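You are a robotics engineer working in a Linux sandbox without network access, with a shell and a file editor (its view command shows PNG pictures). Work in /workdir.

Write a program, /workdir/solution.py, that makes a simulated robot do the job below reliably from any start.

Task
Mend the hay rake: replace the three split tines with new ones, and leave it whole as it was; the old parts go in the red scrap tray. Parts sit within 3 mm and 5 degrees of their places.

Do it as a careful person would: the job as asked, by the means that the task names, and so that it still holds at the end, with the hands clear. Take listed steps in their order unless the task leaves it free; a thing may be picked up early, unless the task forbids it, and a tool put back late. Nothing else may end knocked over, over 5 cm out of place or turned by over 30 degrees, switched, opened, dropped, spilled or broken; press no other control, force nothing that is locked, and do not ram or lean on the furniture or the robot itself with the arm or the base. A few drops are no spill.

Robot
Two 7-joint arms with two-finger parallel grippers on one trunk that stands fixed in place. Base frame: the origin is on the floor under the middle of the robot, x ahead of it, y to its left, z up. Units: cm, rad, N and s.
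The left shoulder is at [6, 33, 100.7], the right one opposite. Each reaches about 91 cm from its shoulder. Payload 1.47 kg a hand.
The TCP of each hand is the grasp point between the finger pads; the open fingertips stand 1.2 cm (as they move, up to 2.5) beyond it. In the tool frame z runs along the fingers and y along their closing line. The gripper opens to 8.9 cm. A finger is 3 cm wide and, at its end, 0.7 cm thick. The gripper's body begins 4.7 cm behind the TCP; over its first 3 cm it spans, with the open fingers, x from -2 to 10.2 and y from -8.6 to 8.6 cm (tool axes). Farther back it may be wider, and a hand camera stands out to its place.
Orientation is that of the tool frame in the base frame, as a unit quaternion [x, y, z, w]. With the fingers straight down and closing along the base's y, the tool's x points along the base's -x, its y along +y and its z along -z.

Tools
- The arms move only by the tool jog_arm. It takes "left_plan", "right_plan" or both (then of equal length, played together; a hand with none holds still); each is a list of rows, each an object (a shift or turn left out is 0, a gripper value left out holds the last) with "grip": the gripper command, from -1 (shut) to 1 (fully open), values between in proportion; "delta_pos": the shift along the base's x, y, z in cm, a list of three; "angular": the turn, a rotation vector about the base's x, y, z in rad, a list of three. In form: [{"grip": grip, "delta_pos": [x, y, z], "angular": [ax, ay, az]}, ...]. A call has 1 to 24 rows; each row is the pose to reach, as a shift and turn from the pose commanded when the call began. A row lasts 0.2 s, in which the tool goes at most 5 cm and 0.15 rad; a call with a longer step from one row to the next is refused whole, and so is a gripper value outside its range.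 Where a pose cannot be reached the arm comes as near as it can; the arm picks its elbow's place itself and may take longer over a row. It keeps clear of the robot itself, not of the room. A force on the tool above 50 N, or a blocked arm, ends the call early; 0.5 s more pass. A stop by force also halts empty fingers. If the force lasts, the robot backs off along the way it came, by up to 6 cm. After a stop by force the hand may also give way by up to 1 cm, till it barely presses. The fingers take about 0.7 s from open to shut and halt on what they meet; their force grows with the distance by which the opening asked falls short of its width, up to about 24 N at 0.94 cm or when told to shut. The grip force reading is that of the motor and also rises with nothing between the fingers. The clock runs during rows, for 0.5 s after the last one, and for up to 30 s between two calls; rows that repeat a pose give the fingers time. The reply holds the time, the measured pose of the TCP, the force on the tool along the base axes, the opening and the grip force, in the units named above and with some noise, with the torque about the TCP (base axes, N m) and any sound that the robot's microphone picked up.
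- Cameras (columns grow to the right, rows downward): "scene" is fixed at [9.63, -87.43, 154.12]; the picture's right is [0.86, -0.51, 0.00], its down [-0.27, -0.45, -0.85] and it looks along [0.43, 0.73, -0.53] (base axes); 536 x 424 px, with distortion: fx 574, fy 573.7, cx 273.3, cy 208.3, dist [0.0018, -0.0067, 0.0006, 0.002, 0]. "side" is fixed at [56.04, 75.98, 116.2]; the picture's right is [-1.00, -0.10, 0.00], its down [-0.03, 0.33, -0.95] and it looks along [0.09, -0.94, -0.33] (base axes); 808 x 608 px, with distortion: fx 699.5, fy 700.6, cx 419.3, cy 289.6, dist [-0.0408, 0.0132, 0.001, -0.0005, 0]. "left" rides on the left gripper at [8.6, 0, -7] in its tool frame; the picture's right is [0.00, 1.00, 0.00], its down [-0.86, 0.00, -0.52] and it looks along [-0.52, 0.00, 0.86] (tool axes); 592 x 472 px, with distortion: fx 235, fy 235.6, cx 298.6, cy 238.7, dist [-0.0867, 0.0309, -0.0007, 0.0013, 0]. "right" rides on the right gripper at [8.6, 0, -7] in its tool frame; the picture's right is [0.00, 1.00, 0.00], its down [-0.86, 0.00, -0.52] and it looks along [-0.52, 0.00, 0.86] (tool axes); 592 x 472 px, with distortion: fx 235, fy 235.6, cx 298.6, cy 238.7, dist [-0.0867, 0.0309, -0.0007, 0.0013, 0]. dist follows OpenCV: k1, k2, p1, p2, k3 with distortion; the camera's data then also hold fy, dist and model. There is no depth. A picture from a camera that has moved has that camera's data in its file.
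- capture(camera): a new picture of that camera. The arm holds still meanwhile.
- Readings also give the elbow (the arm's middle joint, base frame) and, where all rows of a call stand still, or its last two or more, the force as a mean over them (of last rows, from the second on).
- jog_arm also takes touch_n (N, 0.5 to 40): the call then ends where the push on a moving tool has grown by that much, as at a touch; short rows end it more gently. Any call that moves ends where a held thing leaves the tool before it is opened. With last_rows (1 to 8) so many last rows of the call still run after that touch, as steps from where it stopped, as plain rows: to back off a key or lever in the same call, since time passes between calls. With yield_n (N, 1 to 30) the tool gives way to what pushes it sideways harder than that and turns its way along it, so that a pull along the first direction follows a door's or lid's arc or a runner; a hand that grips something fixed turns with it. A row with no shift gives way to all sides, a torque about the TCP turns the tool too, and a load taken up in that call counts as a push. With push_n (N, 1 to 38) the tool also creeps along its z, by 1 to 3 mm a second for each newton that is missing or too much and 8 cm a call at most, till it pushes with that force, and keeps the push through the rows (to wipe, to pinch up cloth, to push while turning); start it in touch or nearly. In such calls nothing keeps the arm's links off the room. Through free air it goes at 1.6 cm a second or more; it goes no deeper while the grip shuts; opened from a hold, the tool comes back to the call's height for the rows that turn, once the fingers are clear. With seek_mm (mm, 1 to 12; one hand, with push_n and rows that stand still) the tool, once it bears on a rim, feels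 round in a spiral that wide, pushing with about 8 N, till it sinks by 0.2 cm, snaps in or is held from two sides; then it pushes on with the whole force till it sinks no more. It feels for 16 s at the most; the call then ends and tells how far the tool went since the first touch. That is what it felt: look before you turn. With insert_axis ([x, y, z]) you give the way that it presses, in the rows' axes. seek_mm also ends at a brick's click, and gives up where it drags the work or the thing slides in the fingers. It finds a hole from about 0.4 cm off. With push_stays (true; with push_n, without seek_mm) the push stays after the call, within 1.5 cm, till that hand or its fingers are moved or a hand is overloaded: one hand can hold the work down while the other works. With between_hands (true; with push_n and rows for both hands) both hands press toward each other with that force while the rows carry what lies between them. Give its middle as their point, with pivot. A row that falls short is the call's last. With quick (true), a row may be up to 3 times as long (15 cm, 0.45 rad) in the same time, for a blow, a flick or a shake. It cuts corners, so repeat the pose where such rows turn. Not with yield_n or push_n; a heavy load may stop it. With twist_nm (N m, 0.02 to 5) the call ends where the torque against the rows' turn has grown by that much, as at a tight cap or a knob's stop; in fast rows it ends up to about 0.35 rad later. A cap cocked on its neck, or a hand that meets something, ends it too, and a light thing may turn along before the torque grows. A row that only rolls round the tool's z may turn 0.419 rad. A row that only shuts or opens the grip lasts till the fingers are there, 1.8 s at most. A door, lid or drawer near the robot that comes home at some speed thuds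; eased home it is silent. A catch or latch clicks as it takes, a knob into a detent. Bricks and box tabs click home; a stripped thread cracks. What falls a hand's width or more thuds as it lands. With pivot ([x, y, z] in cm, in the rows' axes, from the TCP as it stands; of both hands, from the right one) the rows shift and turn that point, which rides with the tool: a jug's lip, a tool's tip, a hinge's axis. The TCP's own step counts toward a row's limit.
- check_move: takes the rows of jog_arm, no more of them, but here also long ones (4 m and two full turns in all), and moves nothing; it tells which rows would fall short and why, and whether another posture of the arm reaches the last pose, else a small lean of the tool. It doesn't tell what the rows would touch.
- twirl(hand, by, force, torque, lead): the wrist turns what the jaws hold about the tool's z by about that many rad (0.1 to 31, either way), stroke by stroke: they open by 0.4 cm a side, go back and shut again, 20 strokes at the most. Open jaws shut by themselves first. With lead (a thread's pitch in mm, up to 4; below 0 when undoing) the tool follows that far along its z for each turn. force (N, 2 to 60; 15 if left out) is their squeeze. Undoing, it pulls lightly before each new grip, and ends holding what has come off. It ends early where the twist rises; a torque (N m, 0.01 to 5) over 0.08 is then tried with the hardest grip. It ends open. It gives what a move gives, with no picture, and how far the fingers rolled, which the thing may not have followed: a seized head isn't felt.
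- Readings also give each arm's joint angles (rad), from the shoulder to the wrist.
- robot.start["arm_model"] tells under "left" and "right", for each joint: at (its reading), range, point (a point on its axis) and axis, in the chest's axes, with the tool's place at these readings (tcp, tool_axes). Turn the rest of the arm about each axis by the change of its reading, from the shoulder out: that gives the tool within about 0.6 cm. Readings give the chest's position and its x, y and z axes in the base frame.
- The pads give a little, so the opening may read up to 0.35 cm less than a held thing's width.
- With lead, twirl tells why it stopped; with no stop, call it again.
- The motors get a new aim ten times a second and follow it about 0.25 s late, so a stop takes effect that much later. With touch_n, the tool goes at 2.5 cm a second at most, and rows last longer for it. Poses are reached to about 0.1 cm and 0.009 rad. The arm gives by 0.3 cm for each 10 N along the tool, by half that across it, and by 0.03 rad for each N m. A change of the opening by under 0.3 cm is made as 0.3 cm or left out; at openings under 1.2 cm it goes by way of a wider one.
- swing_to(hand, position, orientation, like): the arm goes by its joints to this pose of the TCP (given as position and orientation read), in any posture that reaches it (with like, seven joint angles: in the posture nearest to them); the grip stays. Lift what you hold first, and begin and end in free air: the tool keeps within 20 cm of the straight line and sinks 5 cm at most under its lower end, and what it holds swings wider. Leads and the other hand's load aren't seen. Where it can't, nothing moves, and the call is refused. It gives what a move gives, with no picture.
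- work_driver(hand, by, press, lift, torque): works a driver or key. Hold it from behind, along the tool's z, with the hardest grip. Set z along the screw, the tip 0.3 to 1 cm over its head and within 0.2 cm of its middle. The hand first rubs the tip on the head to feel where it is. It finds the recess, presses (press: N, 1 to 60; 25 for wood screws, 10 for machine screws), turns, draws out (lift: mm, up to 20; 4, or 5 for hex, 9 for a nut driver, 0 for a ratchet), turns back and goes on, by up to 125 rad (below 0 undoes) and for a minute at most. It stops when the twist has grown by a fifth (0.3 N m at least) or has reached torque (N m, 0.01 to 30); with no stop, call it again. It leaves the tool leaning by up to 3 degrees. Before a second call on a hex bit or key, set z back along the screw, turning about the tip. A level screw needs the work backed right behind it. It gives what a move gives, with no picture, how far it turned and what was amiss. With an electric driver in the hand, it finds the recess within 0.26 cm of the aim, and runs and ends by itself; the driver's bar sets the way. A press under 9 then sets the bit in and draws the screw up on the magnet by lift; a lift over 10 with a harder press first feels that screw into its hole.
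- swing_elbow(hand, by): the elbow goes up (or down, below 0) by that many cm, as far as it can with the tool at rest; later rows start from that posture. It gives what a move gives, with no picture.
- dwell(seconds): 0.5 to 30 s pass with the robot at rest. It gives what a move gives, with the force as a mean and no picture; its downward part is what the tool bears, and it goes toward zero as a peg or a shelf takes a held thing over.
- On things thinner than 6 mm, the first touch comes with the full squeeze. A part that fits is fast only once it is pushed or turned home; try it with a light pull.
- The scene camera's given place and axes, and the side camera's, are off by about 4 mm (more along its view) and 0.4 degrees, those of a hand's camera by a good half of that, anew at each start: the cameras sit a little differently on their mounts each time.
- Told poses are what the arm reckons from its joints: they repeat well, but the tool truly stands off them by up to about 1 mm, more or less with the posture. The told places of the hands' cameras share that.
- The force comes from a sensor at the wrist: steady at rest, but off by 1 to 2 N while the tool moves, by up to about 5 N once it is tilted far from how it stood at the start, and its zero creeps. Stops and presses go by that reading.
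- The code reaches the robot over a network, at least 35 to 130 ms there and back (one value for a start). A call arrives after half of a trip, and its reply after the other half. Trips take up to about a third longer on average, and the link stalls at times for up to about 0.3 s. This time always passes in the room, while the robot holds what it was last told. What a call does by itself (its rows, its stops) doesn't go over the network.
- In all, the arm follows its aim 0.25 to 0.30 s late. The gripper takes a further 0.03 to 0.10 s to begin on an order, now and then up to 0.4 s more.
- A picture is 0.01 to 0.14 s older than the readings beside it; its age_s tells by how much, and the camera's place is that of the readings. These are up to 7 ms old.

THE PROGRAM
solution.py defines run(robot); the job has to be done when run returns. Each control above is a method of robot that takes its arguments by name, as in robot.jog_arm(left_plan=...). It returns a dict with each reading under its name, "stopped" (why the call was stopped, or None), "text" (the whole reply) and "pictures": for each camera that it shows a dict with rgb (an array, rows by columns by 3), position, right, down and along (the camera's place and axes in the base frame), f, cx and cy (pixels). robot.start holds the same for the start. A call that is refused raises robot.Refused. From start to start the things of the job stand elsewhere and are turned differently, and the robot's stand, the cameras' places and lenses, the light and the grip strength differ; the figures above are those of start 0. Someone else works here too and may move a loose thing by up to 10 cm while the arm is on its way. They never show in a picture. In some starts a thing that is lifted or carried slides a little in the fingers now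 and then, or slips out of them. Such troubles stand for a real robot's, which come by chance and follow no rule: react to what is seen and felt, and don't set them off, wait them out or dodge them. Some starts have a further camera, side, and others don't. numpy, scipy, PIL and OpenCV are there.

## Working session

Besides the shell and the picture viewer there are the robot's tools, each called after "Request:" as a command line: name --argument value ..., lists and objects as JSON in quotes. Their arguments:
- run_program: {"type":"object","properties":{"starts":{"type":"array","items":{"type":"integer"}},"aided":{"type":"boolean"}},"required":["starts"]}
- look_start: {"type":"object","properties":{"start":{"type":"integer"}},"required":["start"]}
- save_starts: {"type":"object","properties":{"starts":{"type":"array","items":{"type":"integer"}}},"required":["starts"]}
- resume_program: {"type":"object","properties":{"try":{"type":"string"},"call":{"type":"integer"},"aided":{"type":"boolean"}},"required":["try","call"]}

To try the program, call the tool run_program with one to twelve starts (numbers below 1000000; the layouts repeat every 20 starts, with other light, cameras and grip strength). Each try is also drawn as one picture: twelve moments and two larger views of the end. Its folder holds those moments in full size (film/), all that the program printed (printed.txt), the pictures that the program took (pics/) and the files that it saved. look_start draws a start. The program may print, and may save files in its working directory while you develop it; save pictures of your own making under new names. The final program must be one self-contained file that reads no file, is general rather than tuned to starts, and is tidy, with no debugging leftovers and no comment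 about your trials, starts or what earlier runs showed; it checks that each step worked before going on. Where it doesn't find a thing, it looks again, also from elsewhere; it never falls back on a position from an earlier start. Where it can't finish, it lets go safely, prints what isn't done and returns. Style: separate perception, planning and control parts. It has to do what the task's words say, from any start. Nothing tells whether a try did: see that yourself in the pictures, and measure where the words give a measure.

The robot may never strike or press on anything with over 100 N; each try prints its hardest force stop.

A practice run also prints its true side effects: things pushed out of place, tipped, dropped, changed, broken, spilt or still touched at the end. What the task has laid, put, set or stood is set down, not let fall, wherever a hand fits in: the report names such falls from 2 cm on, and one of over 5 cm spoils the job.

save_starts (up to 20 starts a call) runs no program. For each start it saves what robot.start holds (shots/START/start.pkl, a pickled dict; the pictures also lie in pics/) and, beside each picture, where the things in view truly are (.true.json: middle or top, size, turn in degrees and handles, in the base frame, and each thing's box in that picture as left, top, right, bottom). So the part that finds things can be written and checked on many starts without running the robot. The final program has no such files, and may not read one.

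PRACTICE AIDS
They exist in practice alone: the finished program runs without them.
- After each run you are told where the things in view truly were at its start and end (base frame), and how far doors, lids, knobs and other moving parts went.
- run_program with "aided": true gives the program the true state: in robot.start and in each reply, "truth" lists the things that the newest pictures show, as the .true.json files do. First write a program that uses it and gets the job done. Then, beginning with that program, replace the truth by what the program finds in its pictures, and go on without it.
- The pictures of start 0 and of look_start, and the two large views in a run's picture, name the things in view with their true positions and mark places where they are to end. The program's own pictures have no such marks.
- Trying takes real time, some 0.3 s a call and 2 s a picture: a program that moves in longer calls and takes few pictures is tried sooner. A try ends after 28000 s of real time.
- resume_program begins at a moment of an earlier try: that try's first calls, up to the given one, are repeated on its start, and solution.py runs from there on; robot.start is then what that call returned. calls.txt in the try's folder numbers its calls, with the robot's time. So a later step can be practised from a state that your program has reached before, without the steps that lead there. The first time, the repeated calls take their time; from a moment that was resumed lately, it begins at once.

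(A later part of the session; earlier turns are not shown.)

View /workdir/view/all_scene.png

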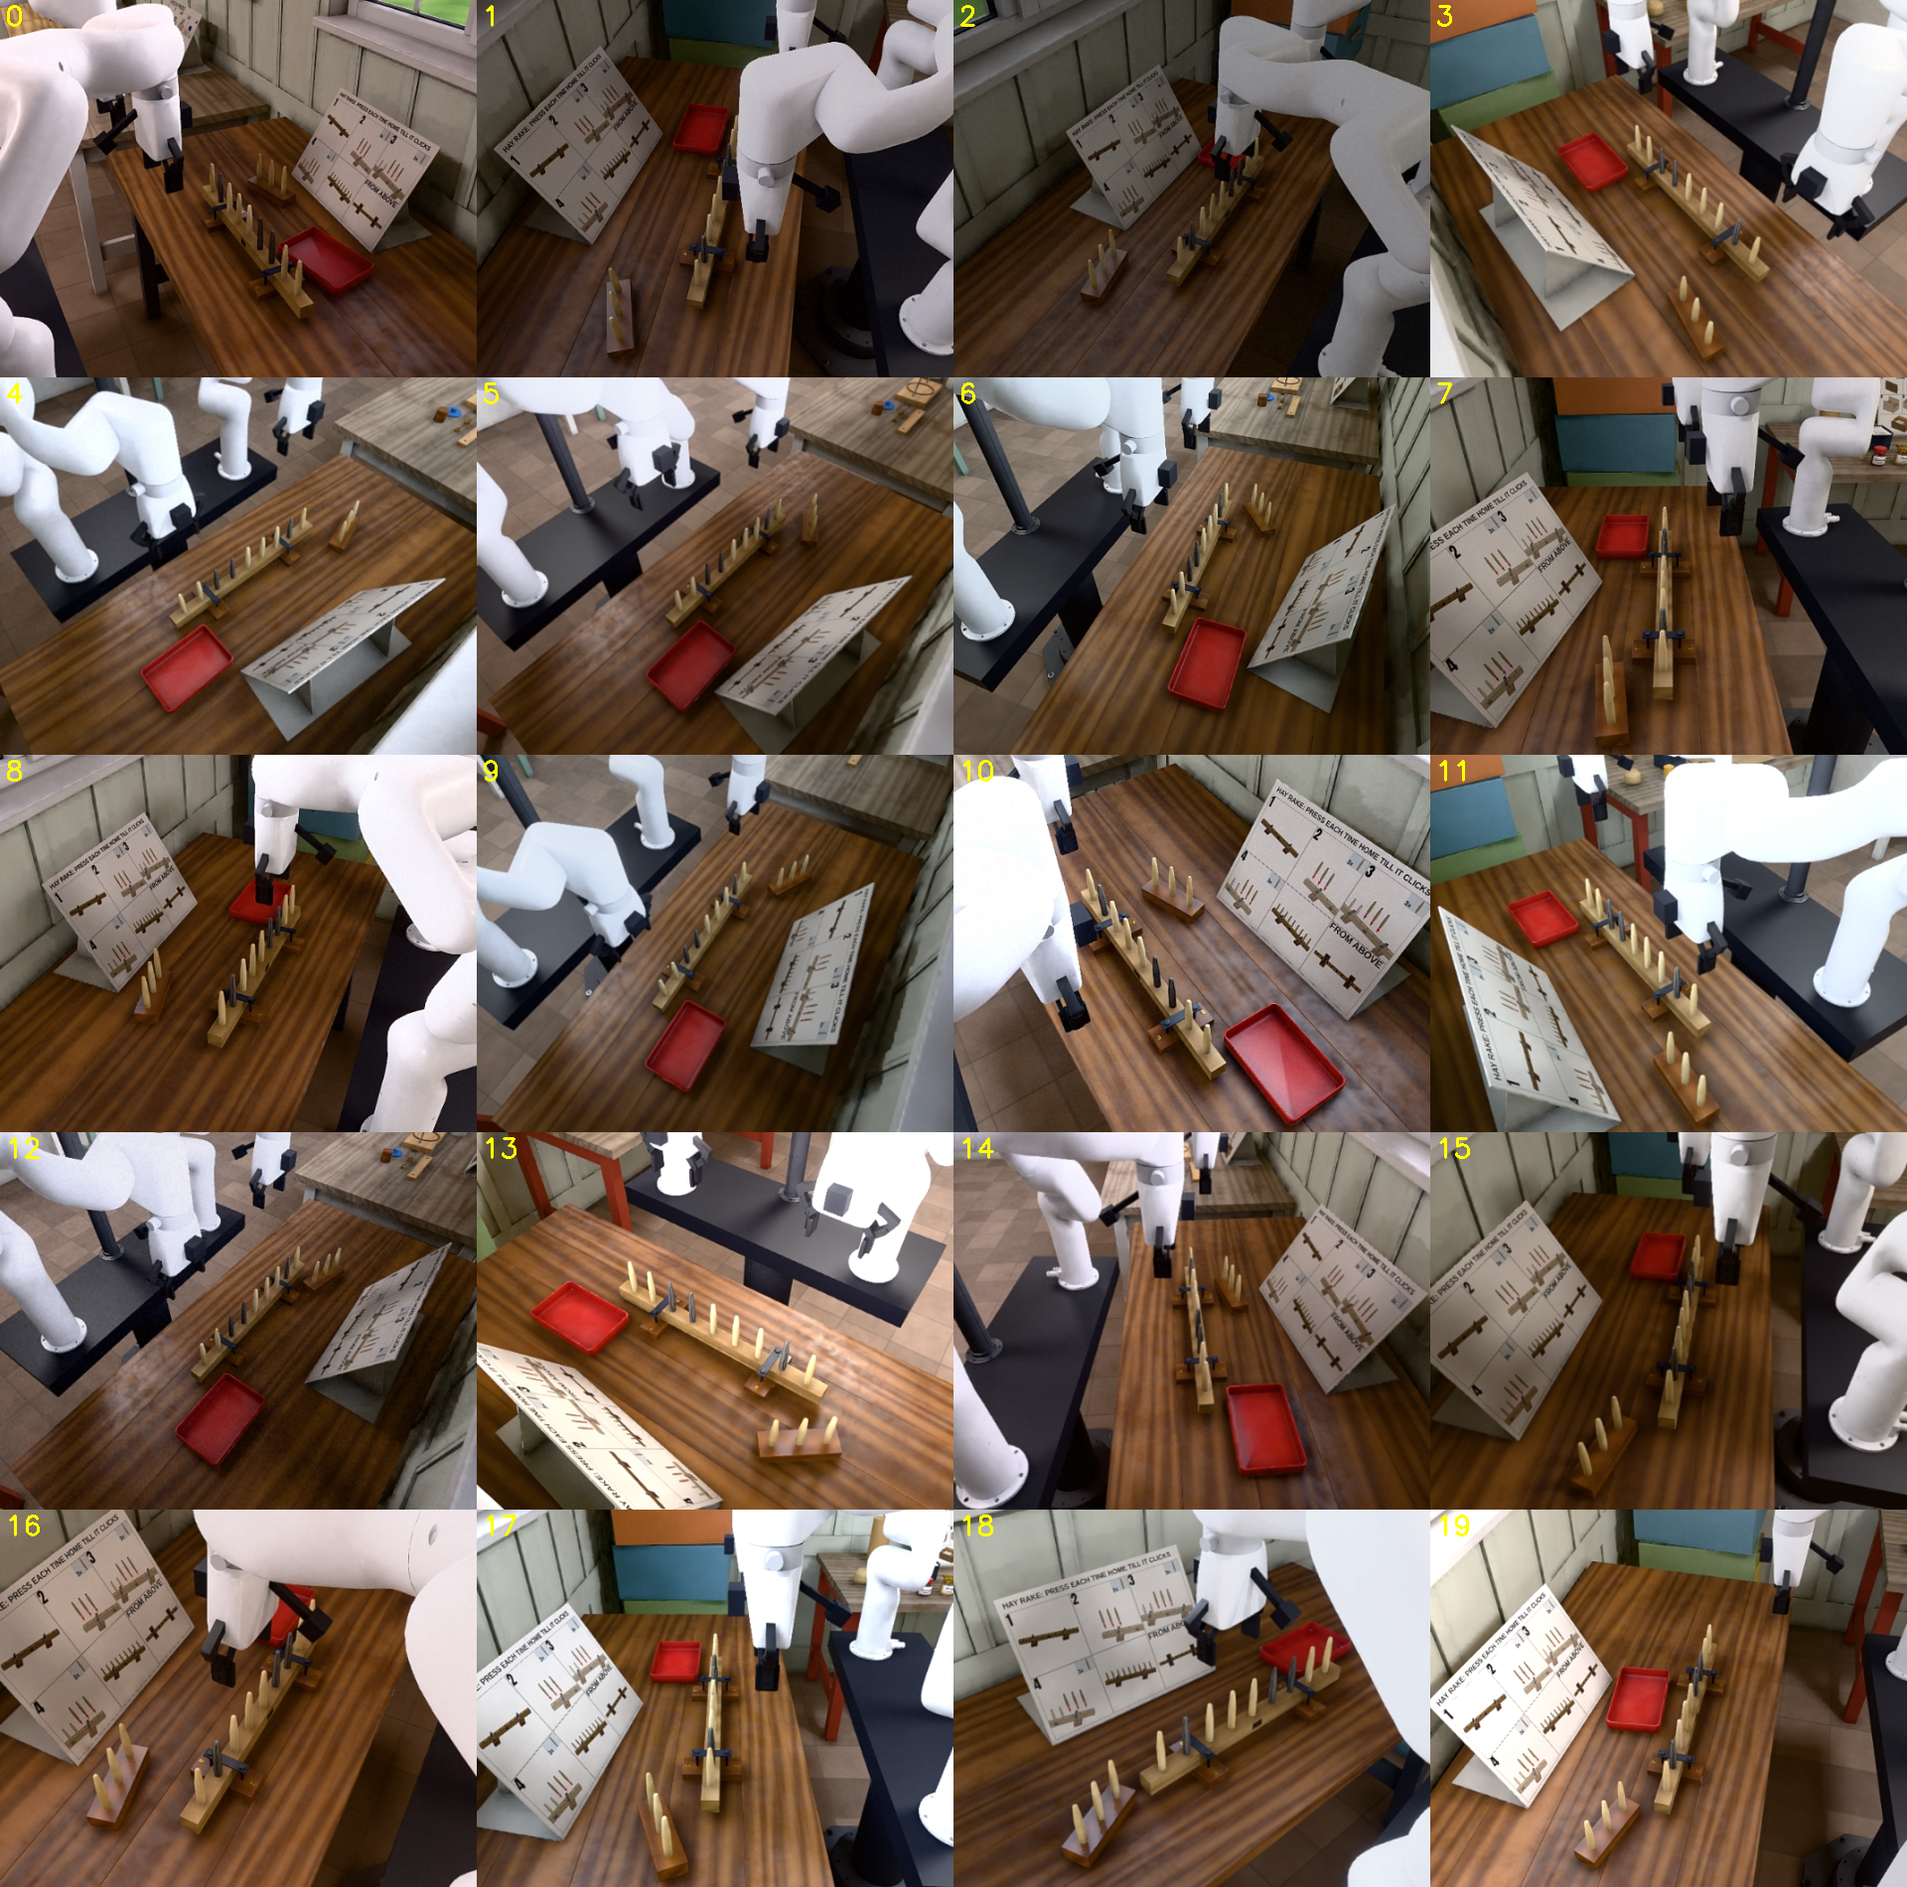

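View /workdir/view/all_side.png

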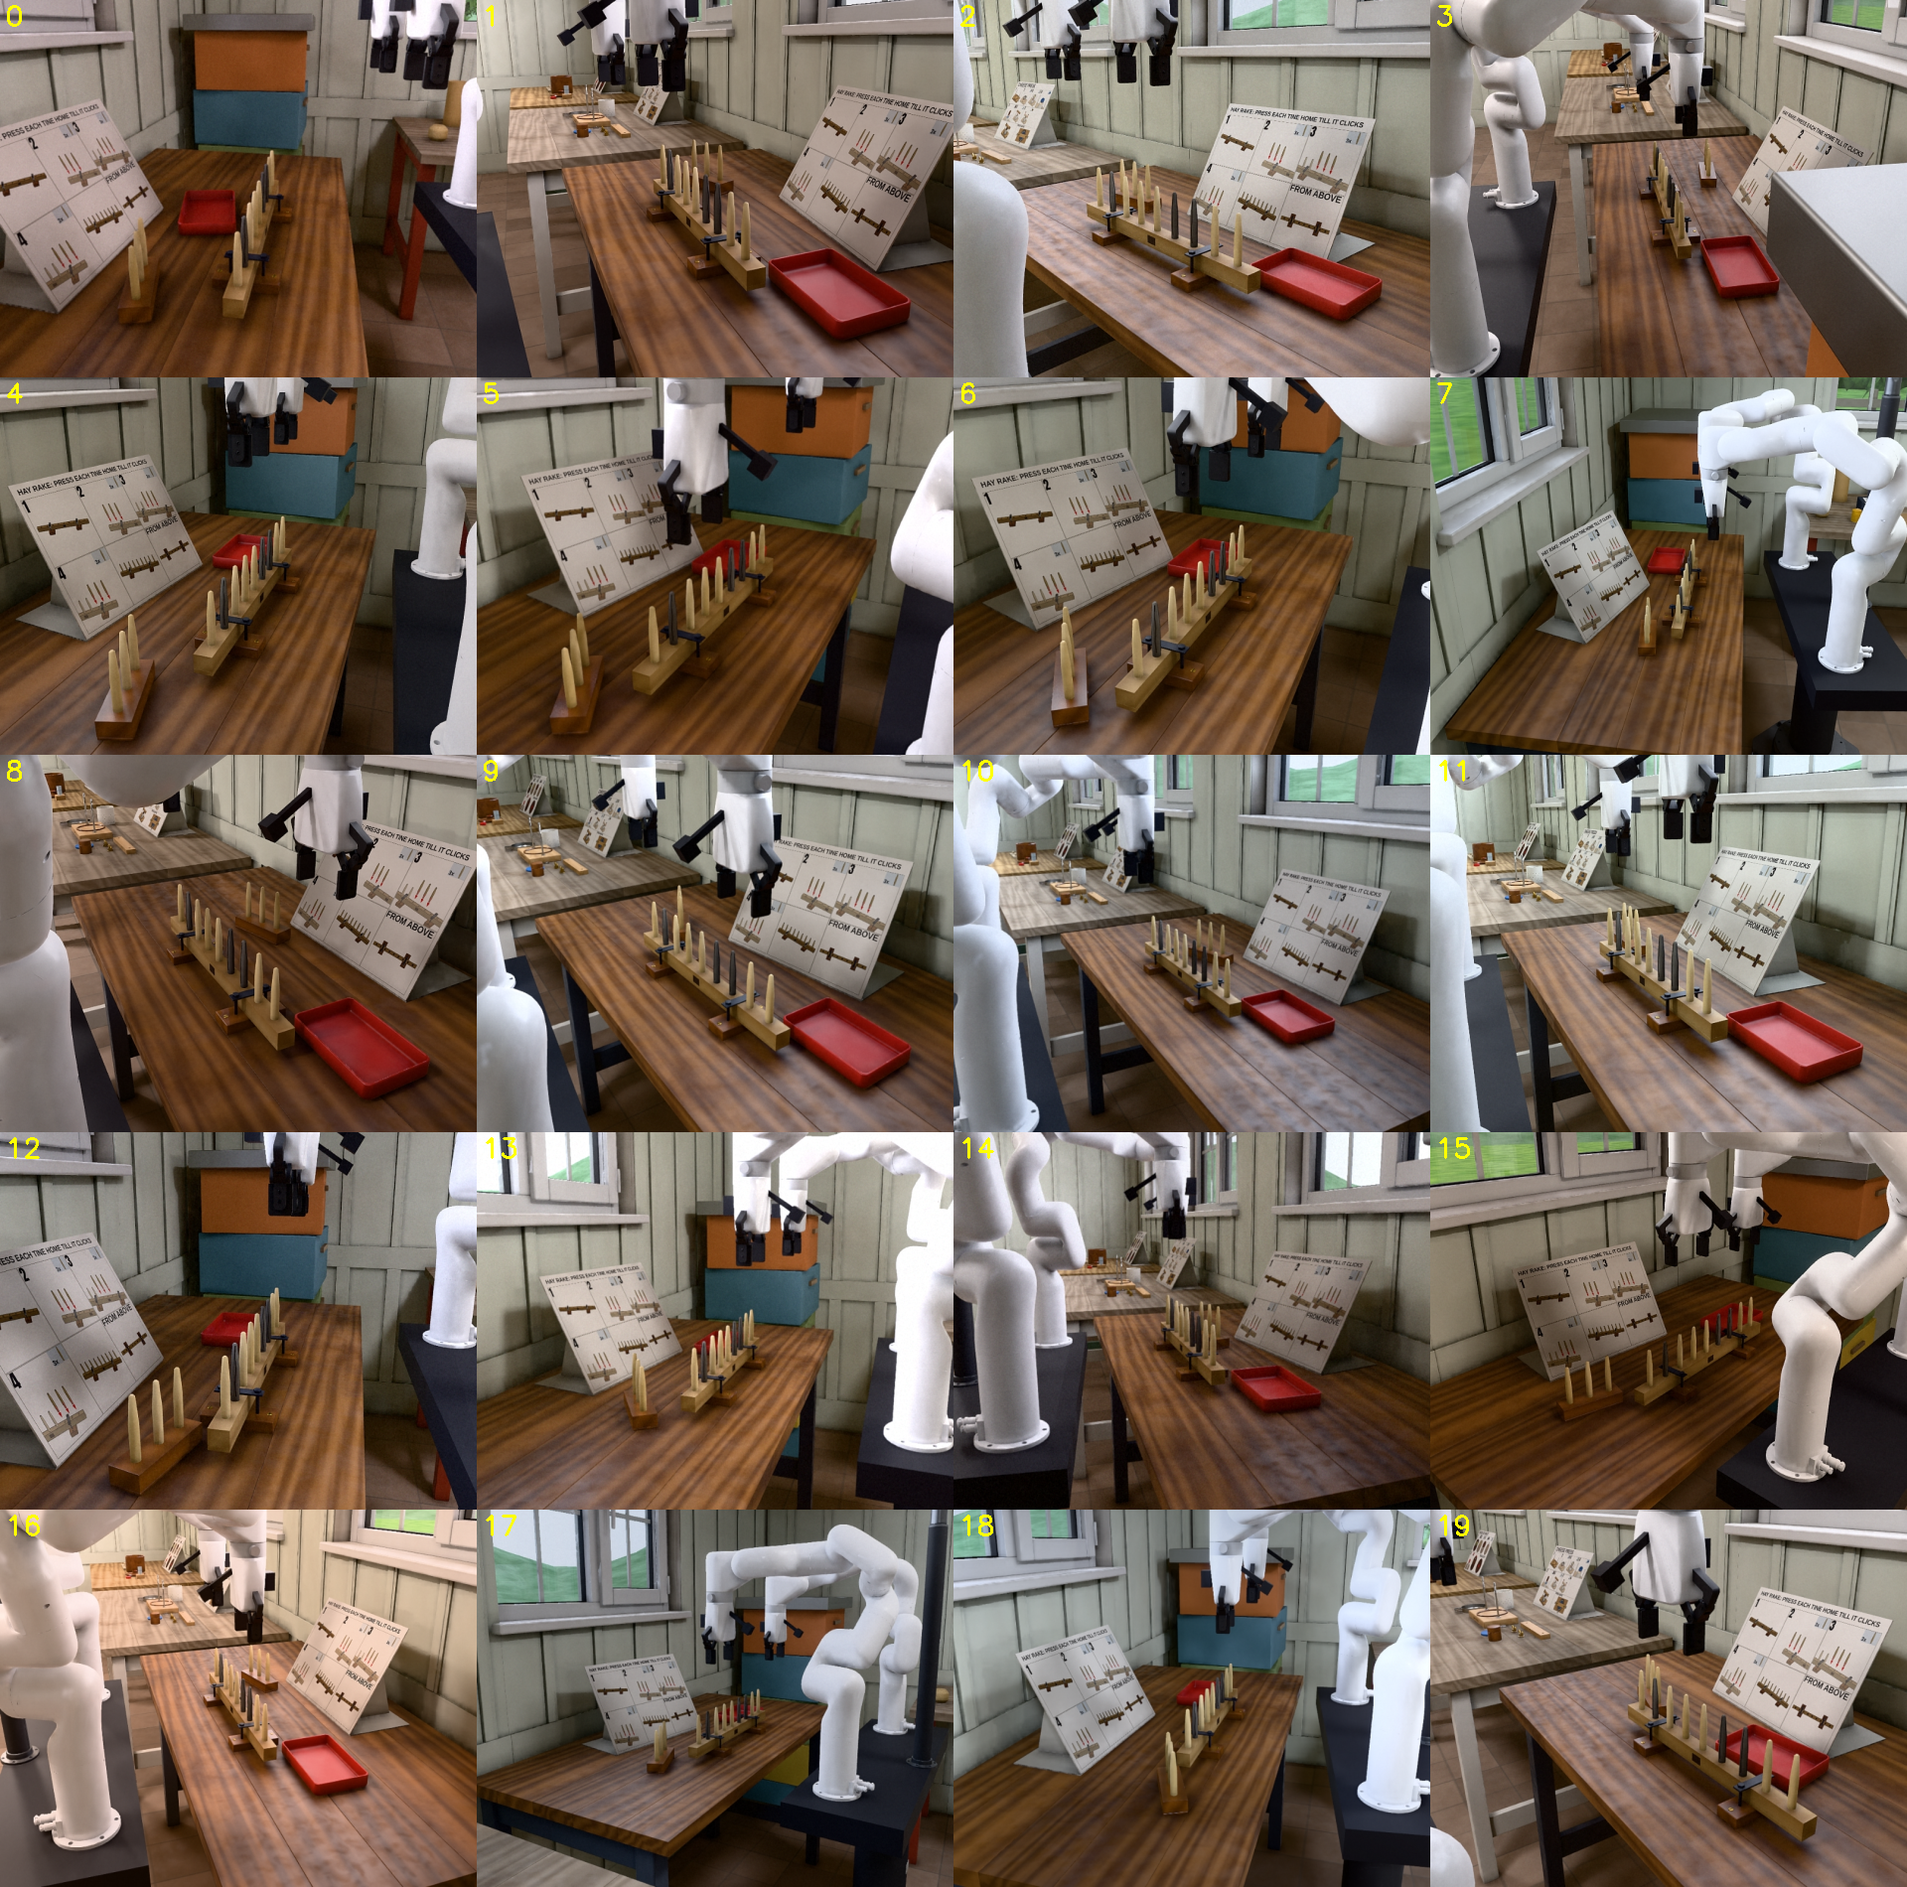

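```bash
cd /workdir; python3 - <<'E'
import pickle, json, numpy as np, cv2
def crop(s,c,x0,y0,x1,y1,k):
    d=pickle.load(open(f'shots/{s}/start.pkl','rb'))
    return cv2.resize(d['pictures'][c]['rgb'][y0:y1,x0:x1,::-1],None,fx=k,fy=k,interpolation=cv2.INTER_CUBIC)
cv2.imwrite('view/z1.png',crop(19,'side',260,110,808,560,3))
cv2.imwrite('view/z2.png',crop(6,'side',0,100,600,600,3))
E
```

```text
(no output)
```

View /workdir/view/z1.png

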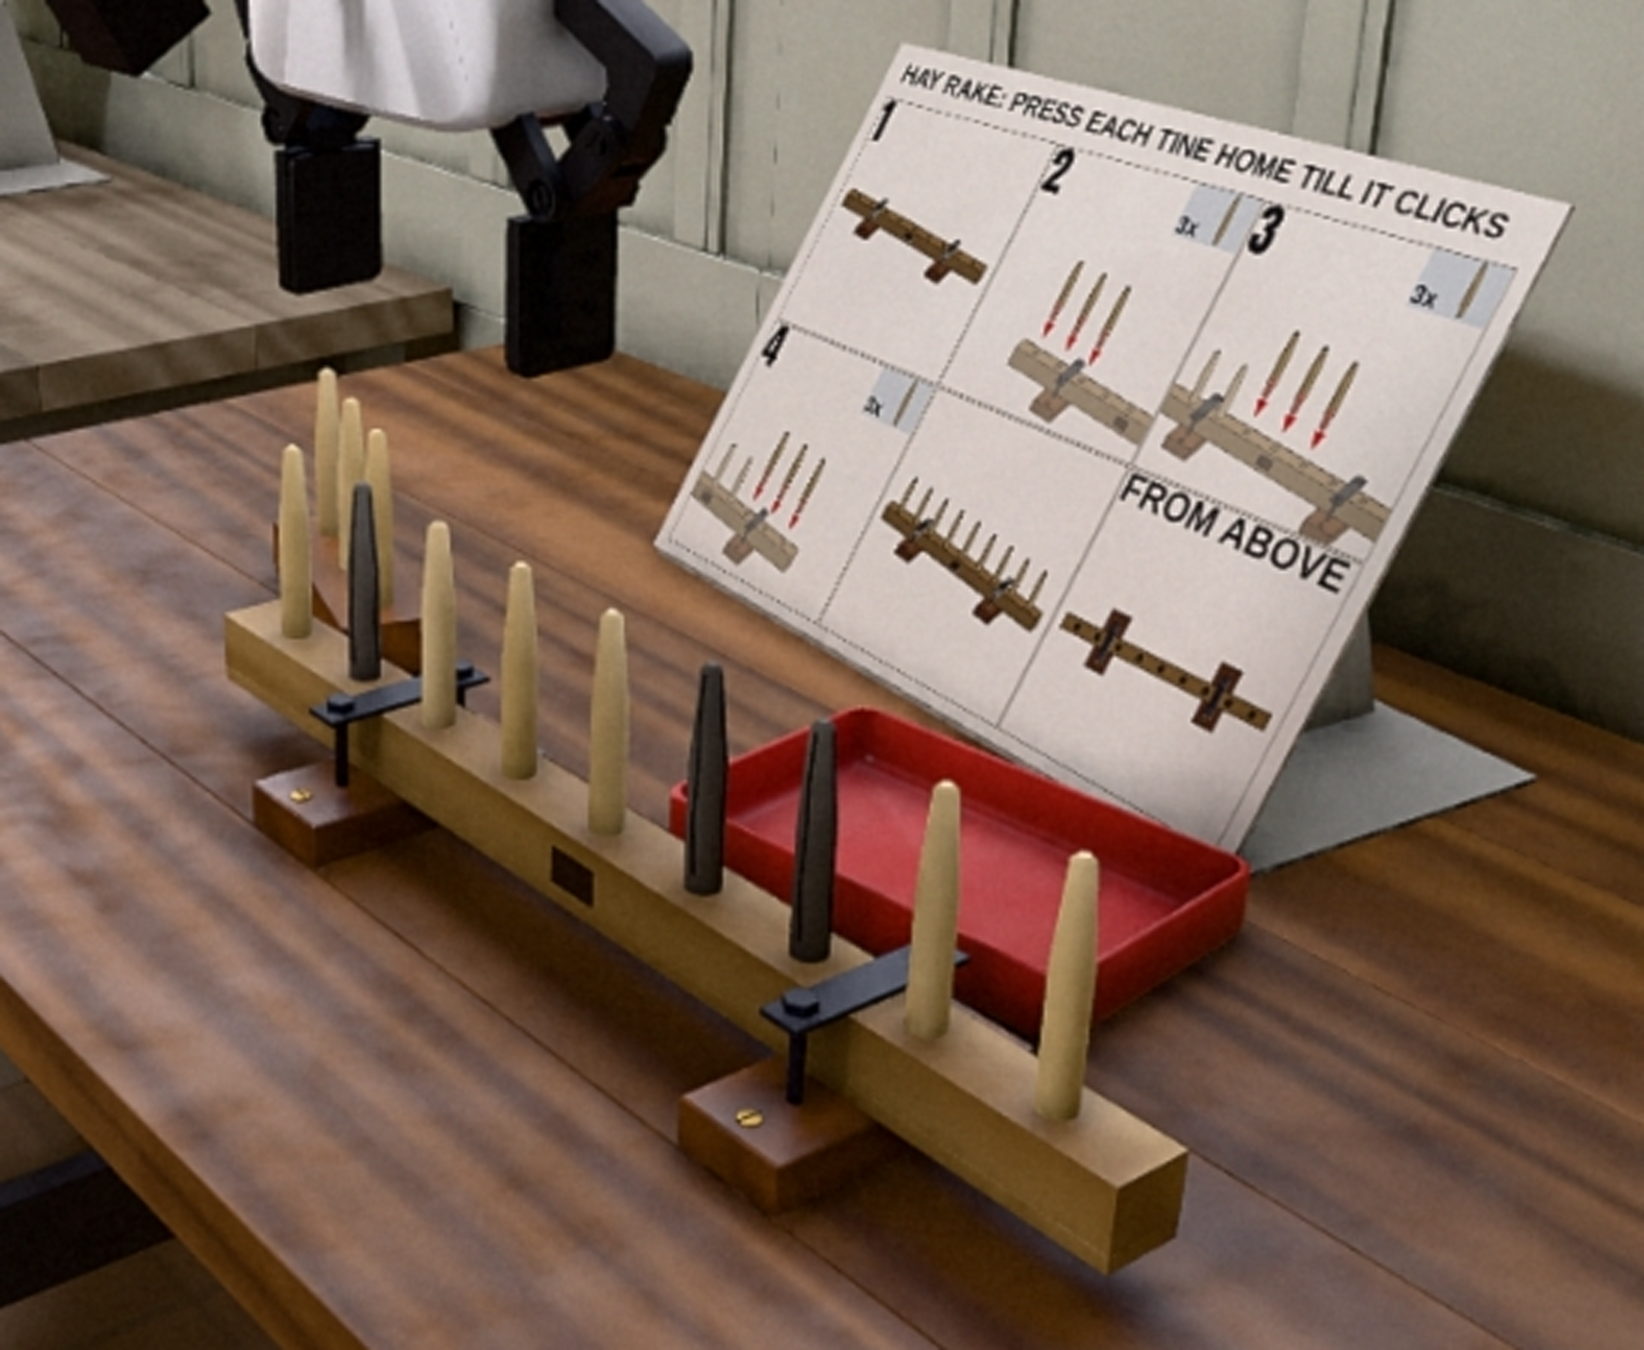

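View /workdir/view/z2.png

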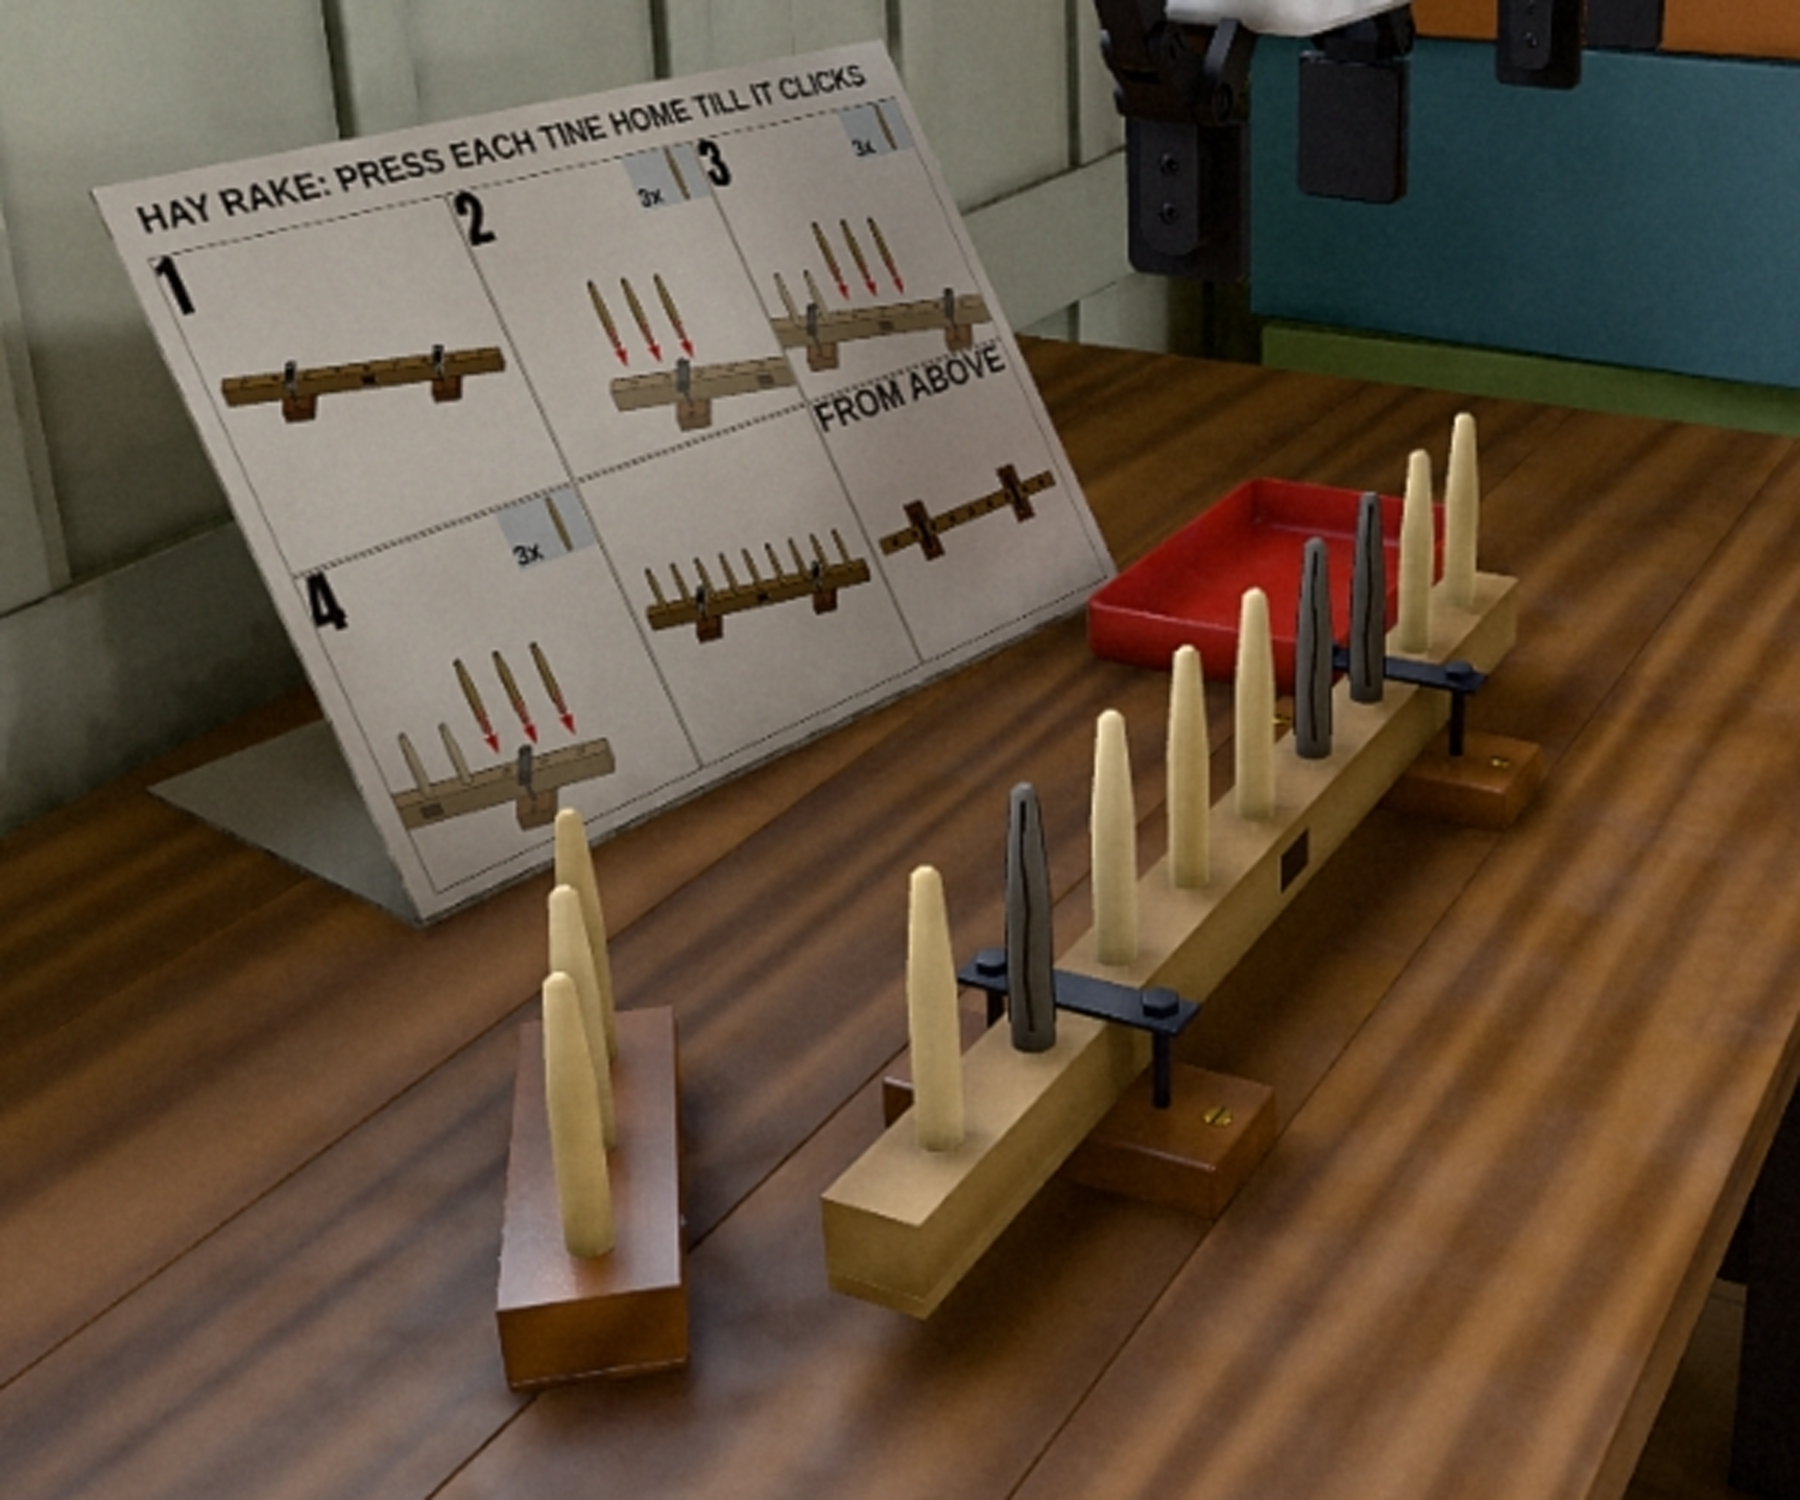

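```bash
mkdir -p /workdir/dev && cd /workdir/dev && cat > kin0.py <<'E'
import numpy as np, pickle, json
from scipy.spatial.transform import Rotation as Rot
def rot(v): return Rot.from_rotvec(v).as_matrix()
def tool(az,tilt):
    """tilt>0: tool points toward azimuth az, camera below/behind"""
    return rot([0,0,az])@rot([0,-tilt,0])@np.diag([-1.,1,-1])
class Model:
    def __init__(s,m,chest):
        s.at=np.array(m['at']); s.rng=np.array(m['range']); s.p=np.array(m['point'])+chest; s.a=np.array(m['axis']); s.a/=np.linalg.norm(s.a,axis=1)[:,None]
        s.tcp=np.array(m['tcp'])+chest; s.R=Rot.from_matrix(np.array(m['tool_axes']).T).as_matrix()
        s.K=np.array([[[0,-a[2],a[1]],[a[2],0,-a[0]],[-a[1],a[0],0]] for a in s.a]); s.K2=s.K@s.K
    def fk(s,q):
        R=np.eye(3); t=np.zeros(3); P=[];A=[]
        d=q-s.at
        Rs=np.eye(3)+np.sin(d)[:,None,None]*s.K+(1-np.cos(d))[:,None,None]*s.K2
        for i in range(7):
            P.append(R@s.p[i]+t);A.append(R@s.a[i])
            t=t+R@(s.p[i]-Rs[i]@s.p[i]); R=R@Rs[i]
        return R@s.tcp+t,R@s.R,np.array(P),np.array(A)
    def ik(s,p,R,q,n=60):
        q=q.copy()
        for _ in range(n):
            x,Rx,P,A=s.fk(q)
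            e=np.r_[p-x,30*Rot.from_matrix(R@Rx.T).as_rotvec()]
            if np.linalg.norm(e)<0.03: break
            J=np.vstack([np.cross(A,x-P).T,30*A.T])
            dq=J.T@np.linalg.solve(J@J.T+1.0*np.eye(6),e)
            dq*=min(1,0.3/np.abs(dq).max())
            q=np.clip(q+dq,s.rng[:,0]+.05,s.rng[:,1]-.05)
        return q,np.linalg.norm(e)
def truth(s):
    d=pickle.load(open(f'/workdir/shots/{s}/start.pkl','rb'))
    th={}
    for c in d['pictures']:
        for t in json.load(open(f'/workdir/shots/{s}/pics/000_{c}.true.json'))['things']:
            th[(t['name'],tuple(t.get('centre',t.get('top'))))]=t
    T=list(th.values())
    rake=sorted([t['centre'] for t in T if 'tine' in t['name'] and t['centre'][2]>82],key=lambda c:c[1])
    sp=sorted([t['centre'] for t in T if t['name']=='ash tine' and t['centre'][2]<82],key=lambda c:c[1])
    tray=[t for t in T if 'top' in t][0]
    return d,np.array(rake),np.array(sp),tray
if __name__=='__main__':
  np.set_printoptions(precision=2,suppress=True,linewidth=200)
  for s in [0,3,4,8,15,19]:
    d,rake,sp,tray=truth(s)
    M={h:Model(d['arm_model'][h],np.array(d['chest position'])) for h in('left','right')}
    print('==',s)
    def tr(h,p,az,t):
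        m=M[h]; x,R0,_,_=m.fk(m.at); R=tool(np.radians(az),np.radians(t)); q=m.at
        rv=Rot.from_matrix(R@R0.T).as_rotvec()
        for u in np.linspace(0,1,8)[1:]: q,e=m.ik(x+(p-x)*u,rot(rv*u)@R0,q)
        return f'{e:.1f} {q}'
    for i in (2,7):
        for az in (0,25): print('R pull',i,az,tr('right',rake[i]+[0,0,0.5],az,45))
    print('L pull 7',tr('left',rake[7]+[0,0,0.5],0,45))
    for h,az in(('right',-90),('left',90)): print(h,'tray',tr(h,np.array(tray['top'])+[0,0,3],az,-45))
    for t in (0,20,45):
        print('L hole2',t,tr('left',rake[2]+[0,0,1.5],0,t),' spare',tr('left',sp[0]+[0,0,1.5],0,t),tr('left',sp[2]+[0,0,1.5],0,t))
E
python3 kin0.py
```

```text
== 0
R pull 2 0 0.0 [ 0.81  0.43 -0.53  2.06 -2.1   0.08 -0.66]
R pull 2 25 0.0 [ 0.25  0.43 -0.01  2.39 -0.3  -0.47 -3.  ]
R pull 7 0 0.0 [ 1.13  0.86 -0.48  1.51 -0.67  0.38 -1.67]
R pull 7 25 0.0 [ 1.05  0.82 -0.44  1.71 -0.25 -0.08 -2.46]
L pull 7 0.0 [ 0.66  0.45 -0.4   2.01 -2.03  0.09 -0.79]
right tray 0.0 [ 0.29  1.17 -0.52  1.01  1.33  1.36 -2.07]
left tray 3.3 [ 0.43  1.65  0.66  0.16  0.07  1.04 -1.32]
L hole2 0 0.0 [ 0.75  1.18 -0.12  0.57  0.11  1.39 -2.46]  spare 4.8 [ 0.28  1.17 -0.    0.68  0.    1.23 -2.87] 2.0 [ 0.16  1.28 -0.01  0.45  0.01  1.4  -2.99]
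L hole2 20 0.0 [ 0.86  0.82 -0.14  1.3  -0.2   0.78 -2.23]  spare 0.0 [ 0.43  1.11 -0.28  0.9   0.18  0.82 -2.9 ] 0.0 [ 0.27  0.89 -0.15  1.29  0.08  0.63 -3.  ]
L hole2 45 0.0 [ 0.97  0.75 -0.23  1.57 -1.    0.49 -1.47]  spare 0.0 [ 0.56  0.97 -0.38  1.45 -0.18  0.03 -2.51] 0.0 [ 0.39  0.83 -0.28  1.69 -0.02 -0.13 -2.83]
== 3
R pull 2 0 0.0 [ 0.56  0.38  0.28  2.13 -1.56  0.63 -1.  ]
R pull 2 25 0.0 [ 0.5   0.36  0.17  2.13 -2.12  0.24 -0.89]
R pull 7 0 0.0 [ 1.06  1.15  0.2   0.86 -1.09  1.04 -1.48]
R pull 7 25 0.0 [ 0.94  0.94  0.16  1.26 -1.21  0.55 -1.64]
L pull 7 6.4 [-0.81  0.01  0.82  2.54  3.    0.19 -0.07]
right tray 0.0 [-0.21  0.7   0.36  1.83  0.84  0.78 -2.16]
left tray 40.6 [-2.2  -1.03  2.57  1.35  1.58  0.99  3.  ]
L hole2 0 0.3 [-1.42 -1.13  1.65  1.91  1.17  1.36  3.  ]  spare 0.0 [ 0.16  0.61 -0.23  1.66  0.17  0.9   3.  ] 0.0 [-0.28  0.68  0.12  1.51 -0.09  0.95  3.  ]
L hole2 20 0.2 [-1.16 -1.09  1.68  2.18  1.27  0.88  3.  ]  spare 0.0 [ 0.05  0.44 -0.08  2.05  0.14  0.31  3.  ] 0.0 [-0.45  0.53  0.26  1.93 -0.13  0.36  3.  ]
L hole2 45 0.0 [-1.19 -0.78  2.09  2.35  1.31 -0.06  3.  ]  spare 0.0 [-0.18  0.51  0.16  2.31  0.06 -0.46  3.  ] 0.0 [-0.59  0.59  0.35  2.2  -0.2  -0.37  2.98]
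== 4
R pull 2 0 0.0 [ 0.86  0.06 -0.21  2.55 -1.84  0.45 -0.77]
R pull 2 25 0.0 [ 0.74  0.07 -0.19  2.48 -2.78  0.2  -0.27]
R pull 7 0 0.0 [ 1.43  0.67 -0.44  1.76 -0.88  0.57 -1.3 ]
R pull 7 25 0.0 [ 1.58  0.7  -0.77  1.94 -0.96 -0.01 -1.5 ]
L pull 7 0.0 [ 0.9  -0.05 -0.55  2.65 -2.25  0.34 -0.63]
right tray 0.0 [ 0.52  0.73 -0.83  1.98  1.32  1.41 -2.61]
left tray 0.0 [ 1.11  1.17 -0.56  1.12  1.59  0.84 -1.68]
L hole2 0 0.0 [ 1.4   0.57 -0.67  1.79  0.43  0.94 -2.59]  spare 0.0 [ 2.28 -0.53 -2.19  2.06 -0.59  0.84 -2.7 ] 0.0 [ 2.   -0.5  -2.11  2.14 -0.59  0.82 -2.89]
L hole2 20 0.0 [ 1.46  0.43 -0.6   2.05 -0.09  0.52 -2.14]  spare 0.0 [ 2.29 -0.33 -2.32  2.36 -0.8   0.28 -2.5 ] 0.0 [ 1.79 -0.4  -2.06  2.42 -0.88  0.29 -2.69]
L hole2 45 0.0 [ 1.34  0.38 -0.4   2.13 -1.24  0.53 -1.07]  spare 0.0 [ 1.04  0.78 -1.21  2.56 -0.72 -0.84 -2.09] 0.0 [ 0.63  0.67 -1.09  2.59 -0.81 -0.95 -2.36]
== 8
R pull 2 0 0.0 [ 1.4  -0.04 -0.81  2.64 -1.93  0.46 -0.75]
R pull 2 25 0.0 [ 1.91 -0.42 -1.54  2.66 -2.46  0.4  -0.99]
R pull 7 0 0.0 [ 1.95  0.85 -1.    1.98 -0.18  0.32 -1.72]
R pull 7 25 0.0 [ 1.83  0.73 -0.91  2.18 -0.09 -0.15 -2.23]
L pull 7 0.0 [ 0.26 -0.06  0.21  2.67 -2.11  0.37 -0.66]
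right tray 0.0 [ 1.91 -0.94 -2.09  2.09 -0.06  0.76 -1.83]
left tray 0.0 [ 0.89  1.16 -0.08  1.02  1.12  0.6  -1.53]
L hole2 0 0.0 [ 0.99  0.51 -0.12  1.72  0.08  0.91 -2.31]  spare 0.0 [ 0.62  0.72 -0.35  1.5   0.28  0.97 -2.95] 0.0 [ 0.35  0.53 -0.16  1.77  0.11  0.85 -3.  ]
L hole2 20 0.0 [ 1.05  0.41 -0.11  1.95 -0.43  0.62 -1.86]  spare 0.0 [ 0.68  0.55 -0.33  1.9   0.07  0.39 -2.78] 0.0 [ 0.57  0.41 -0.35  2.13  0.15  0.29 -3.  ]
L hole2 45 0.0 [ 1.03  0.41  0.02  2.04 -1.29  0.7  -1.05]  spare 0.0 [ 1.24  0.93 -1.16  1.98 -1.22 -0.41 -1.16] 0.0 [ 0.32  0.41 -0.16  2.05 -2.42  0.12 -0.55]
== 15
R pull 2 0 0.0 [ 0.75  0.33  0.2   2.19 -1.49  0.66 -0.95]
R pull 2 25 0.0 [ 0.66  0.29  0.12  2.23 -2.05  0.3  -0.86]
R pull 7 0 0.0 [ 1.2   1.1   0.09  0.93 -0.99  1.06 -1.42]
R pull 7 25 0.0 [ 1.11  0.88  0.03  1.34 -1.13  0.55 -1.56]
L pull 7 0.0 [-0.99 -0.43  1.2   2.81  2.61  0.33  0.91]
right tray 0.0 [ 0.05  0.58  0.12  1.97  1.1   0.83 -2.3 ]
left tray 37.0 [-2.17 -0.88  2.62  1.59  1.59  0.93  3.  ]
L hole2 0 0.1 [-1.24 -1.05  1.6   2.11  1.13  1.29  3.  ]  spare 0.2 [-0.76  0.25  0.5   2.24 -0.19  0.69  3.  ] 0.0 [-1.03  0.46  0.63  2.   -0.37  0.8   2.97]
L hole2 20 0.2 [-0.96 -1.1   1.6   2.35  1.29  0.88  3.  ]  spare 0.0 [-0.99  0.15  0.69  2.54  0.07  0.16  2.76] 0.0 [-1.03  0.31  0.56  2.31  0.03  0.26  2.6 ]
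L hole2 45 0.0 [-0.83 -1.06  1.86  2.48  1.63  0.22  2.92]  spare 0.0 [-0.49  0.13  0.22  2.45  2.46  0.26  0.45] 0.0 [-0.66  0.27  0.21  2.29  2.02  0.31  0.73]
== 19
R pull 2 0 0.0 [ 0.94  0.49 -0.65  2.03 -2.06  0.03 -0.64]
R pull 2 25 0.0 [ 0.31  0.44 -0.02  2.36 -0.26 -0.46 -3.  ]
R pull 7 0 0.0 [ 1.14  0.89 -0.48  1.46 -0.62  0.4  -1.7 ]
R pull 7 25 0.0 [ 1.05  0.84 -0.43  1.66 -0.29 -0.05 -2.41]
L pull 7 0.0 [-2.3  -0.52  2.79  2.26  0.68 -0.37  3.  ]
right tray 0.0 [ 0.31  1.21 -0.33  0.9   1.2   1.22 -1.92]
left tray 49.9 [ 0.49  1.52 -0.79  0.42  1.63  1.25  3.  ]
L hole2 0 15.7 [-2.09 -1.47  1.49  0.66  1.57  1.7   3.  ]  spare 0.0 [ 0.48  0.87 -0.56  1.31  0.48  1.09  3.  ] 0.0 [ 0.12  0.96 -0.27  1.05  0.24  1.16  3.  ]
L hole2 20 10.9 [-1.66 -1.6   1.42  1.27  1.57  1.36  3.  ]  spare 0.0 [ 0.48  0.64 -0.4   1.78  0.4   0.44  3.  ] 0.0 [ 0.06  0.7  -0.11  1.62  0.16  0.48  3.  ]
L hole2 45 11.9 [-1.39 -1.75  1.51  1.57  1.57  0.86  3.  ]  spare 0.0 [ 0.26  0.62 -0.08  2.08  0.33 -0.34  3.  ] 0.0 [-0.19  0.71  0.29  1.91  0.56 -0.29  2.49]
```

```bash
cd /workdir/dev && cat > explib.py <<'E'
import numpy as np, math, json
from scipy.spatial.transform import Rotation as Rot
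def rot(v): return Rot.from_rotvec(v).as_matrix()
def tool(az,tilt): return rot([0,0,az])@rot([0,-tilt,0])@np.diag([-1.,1,-1])
def gcmd(w): return float(np.clip(w/8.9*2-1,-1,1))
class Arm:
    def __init__(s,robot,hand): s.r=robot; s.h=hand; s.last=robot.start
    @property
    def p(s): return np.array(s.last[s.h+'_position'])
    @property
    def R(s): return Rot.from_quat(s.last[s.h+'_orientation']).as_matrix()
    def log(s,tag=''):
        l=s.last;h=s.h
        extra=[x for x in l['text'].split('\n') if not x.startswith(('left_','right_','chest','clock'))]
        print(f"{tag} t={l['clock']} p={l[h+'_position']} F={l[h+'_contact_force']} T={l[h+'_wrist_torque']} w={l[h+'_grip_width']} g={l[h+'_grasp_force']} q={np.round(l[h+'_joint angles'],2).tolist()} stop={l['stopped']} {extra} pics={list(l.get('pictures',{}))}")
    def jog(s,rows,tag='',**k):
        s.last=s.r.jog_arm(**{s.h+'_plan':rows},**k); s.log(tag); return s.last
    def move(s,p,R=None,grip=None,step=3.0,tag='move',**k):
        for _ in range(4):
            d=np.array(p)-s.p; rv=Rot.from_matrix(R@s.R.T).as_rotvec() if R is not None else np.zeros(3)
            n=max(1,math.ceil(max(np.linalg.norm(d)/step,np.linalg.norm(rv)/0.13)))
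            rows=[{'delta_pos':(d*i/n).tolist(),'angular':(rv*i/n).tolist()} for i in range(1,min(n,24)+1)]
            if grip is not None:
                for r in rows: r['grip']=grip
            s.jog(rows,tag,**k)
            if n<=24 or s.last['stopped']: break
    def shift(s,d,n=1,tag='shift',hold=0,**k):
        d=np.array(d,float)
        return s.jog([{'delta_pos':(d*min(i,n)/n).tolist()} for i in range(1,n+1+hold)],tag,**k)
    def grip(s,g): return s.jog([{'grip':g}]*2,'grip')
    def swing(s,p,R,like=None):
        k={} if like is None else {'like':list(map(float,like))}
        s.last=s.r.swing_to(hand=s.h,position=list(map(float,p)),orientation=Rot.from_matrix(R).as_quat().tolist(),**k); s.log('swing')
    def cap(s,c=None):
        r=s.r.capture(camera=c or s.h); return r
def things(robot):
    T=robot.start['truth']
    if isinstance(T,dict): T=T['things']
    T={(t['name'],tuple(t.get('centre',t.get('top')))):t for t in T}.values()
    rake=sorted([t['centre'] for t in T if 'tine' in t['name'] and t['centre'][2]>82],key=lambda c:c[1])
    sp=sorted([t['centre'] for t in T if t['name']=='ash tine' and t['centre'][2]<82],key=lambda c:c[1])
    tray=[t for t in T if 'top' in t][0]
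    return np.array(rake),np.array(sp),tray
E
cat > e1.py <<'E'
def run(robot):
    print(type(robot.start['truth']), [m for m in dir(robot) if not m.startswith('_')])
    rake,sp,tray=things(robot)
    A=Arm(robot,'right')
    u=rake[-1]-rake[0]; az=math.atan2(u[1],u[0])-math.pi/2
    R=tool(az,math.radians(45))
    g=rake[3]+[0,0,0.3]-R[:,2]*0.8
    A.move(g-R[:,2]*8+[0,0,6],R,grip=gcmd(3.6))
    r=A.cap(); print(r.keys()); print(r['text'])
    A.move(g-R[:,2]*5,R); A.cap()
    A.move(g,R,step=1,touch_n=8); A.cap()
    A.grip(-1); A.cap(); A.cap('side')
    for i in range(10):
        A.shift([0,0,0.25],hold=2)
    A.cap()
    A.shift([0,0,3],3,hold=2); A.cap(); A.cap('side'); A.cap('scene')
    A.shift([0,0,6],3,hold=2); A.cap(); A.cap('side')
E
cat explib.py e1.py > ../solution.py
```

```text
(no output)
```

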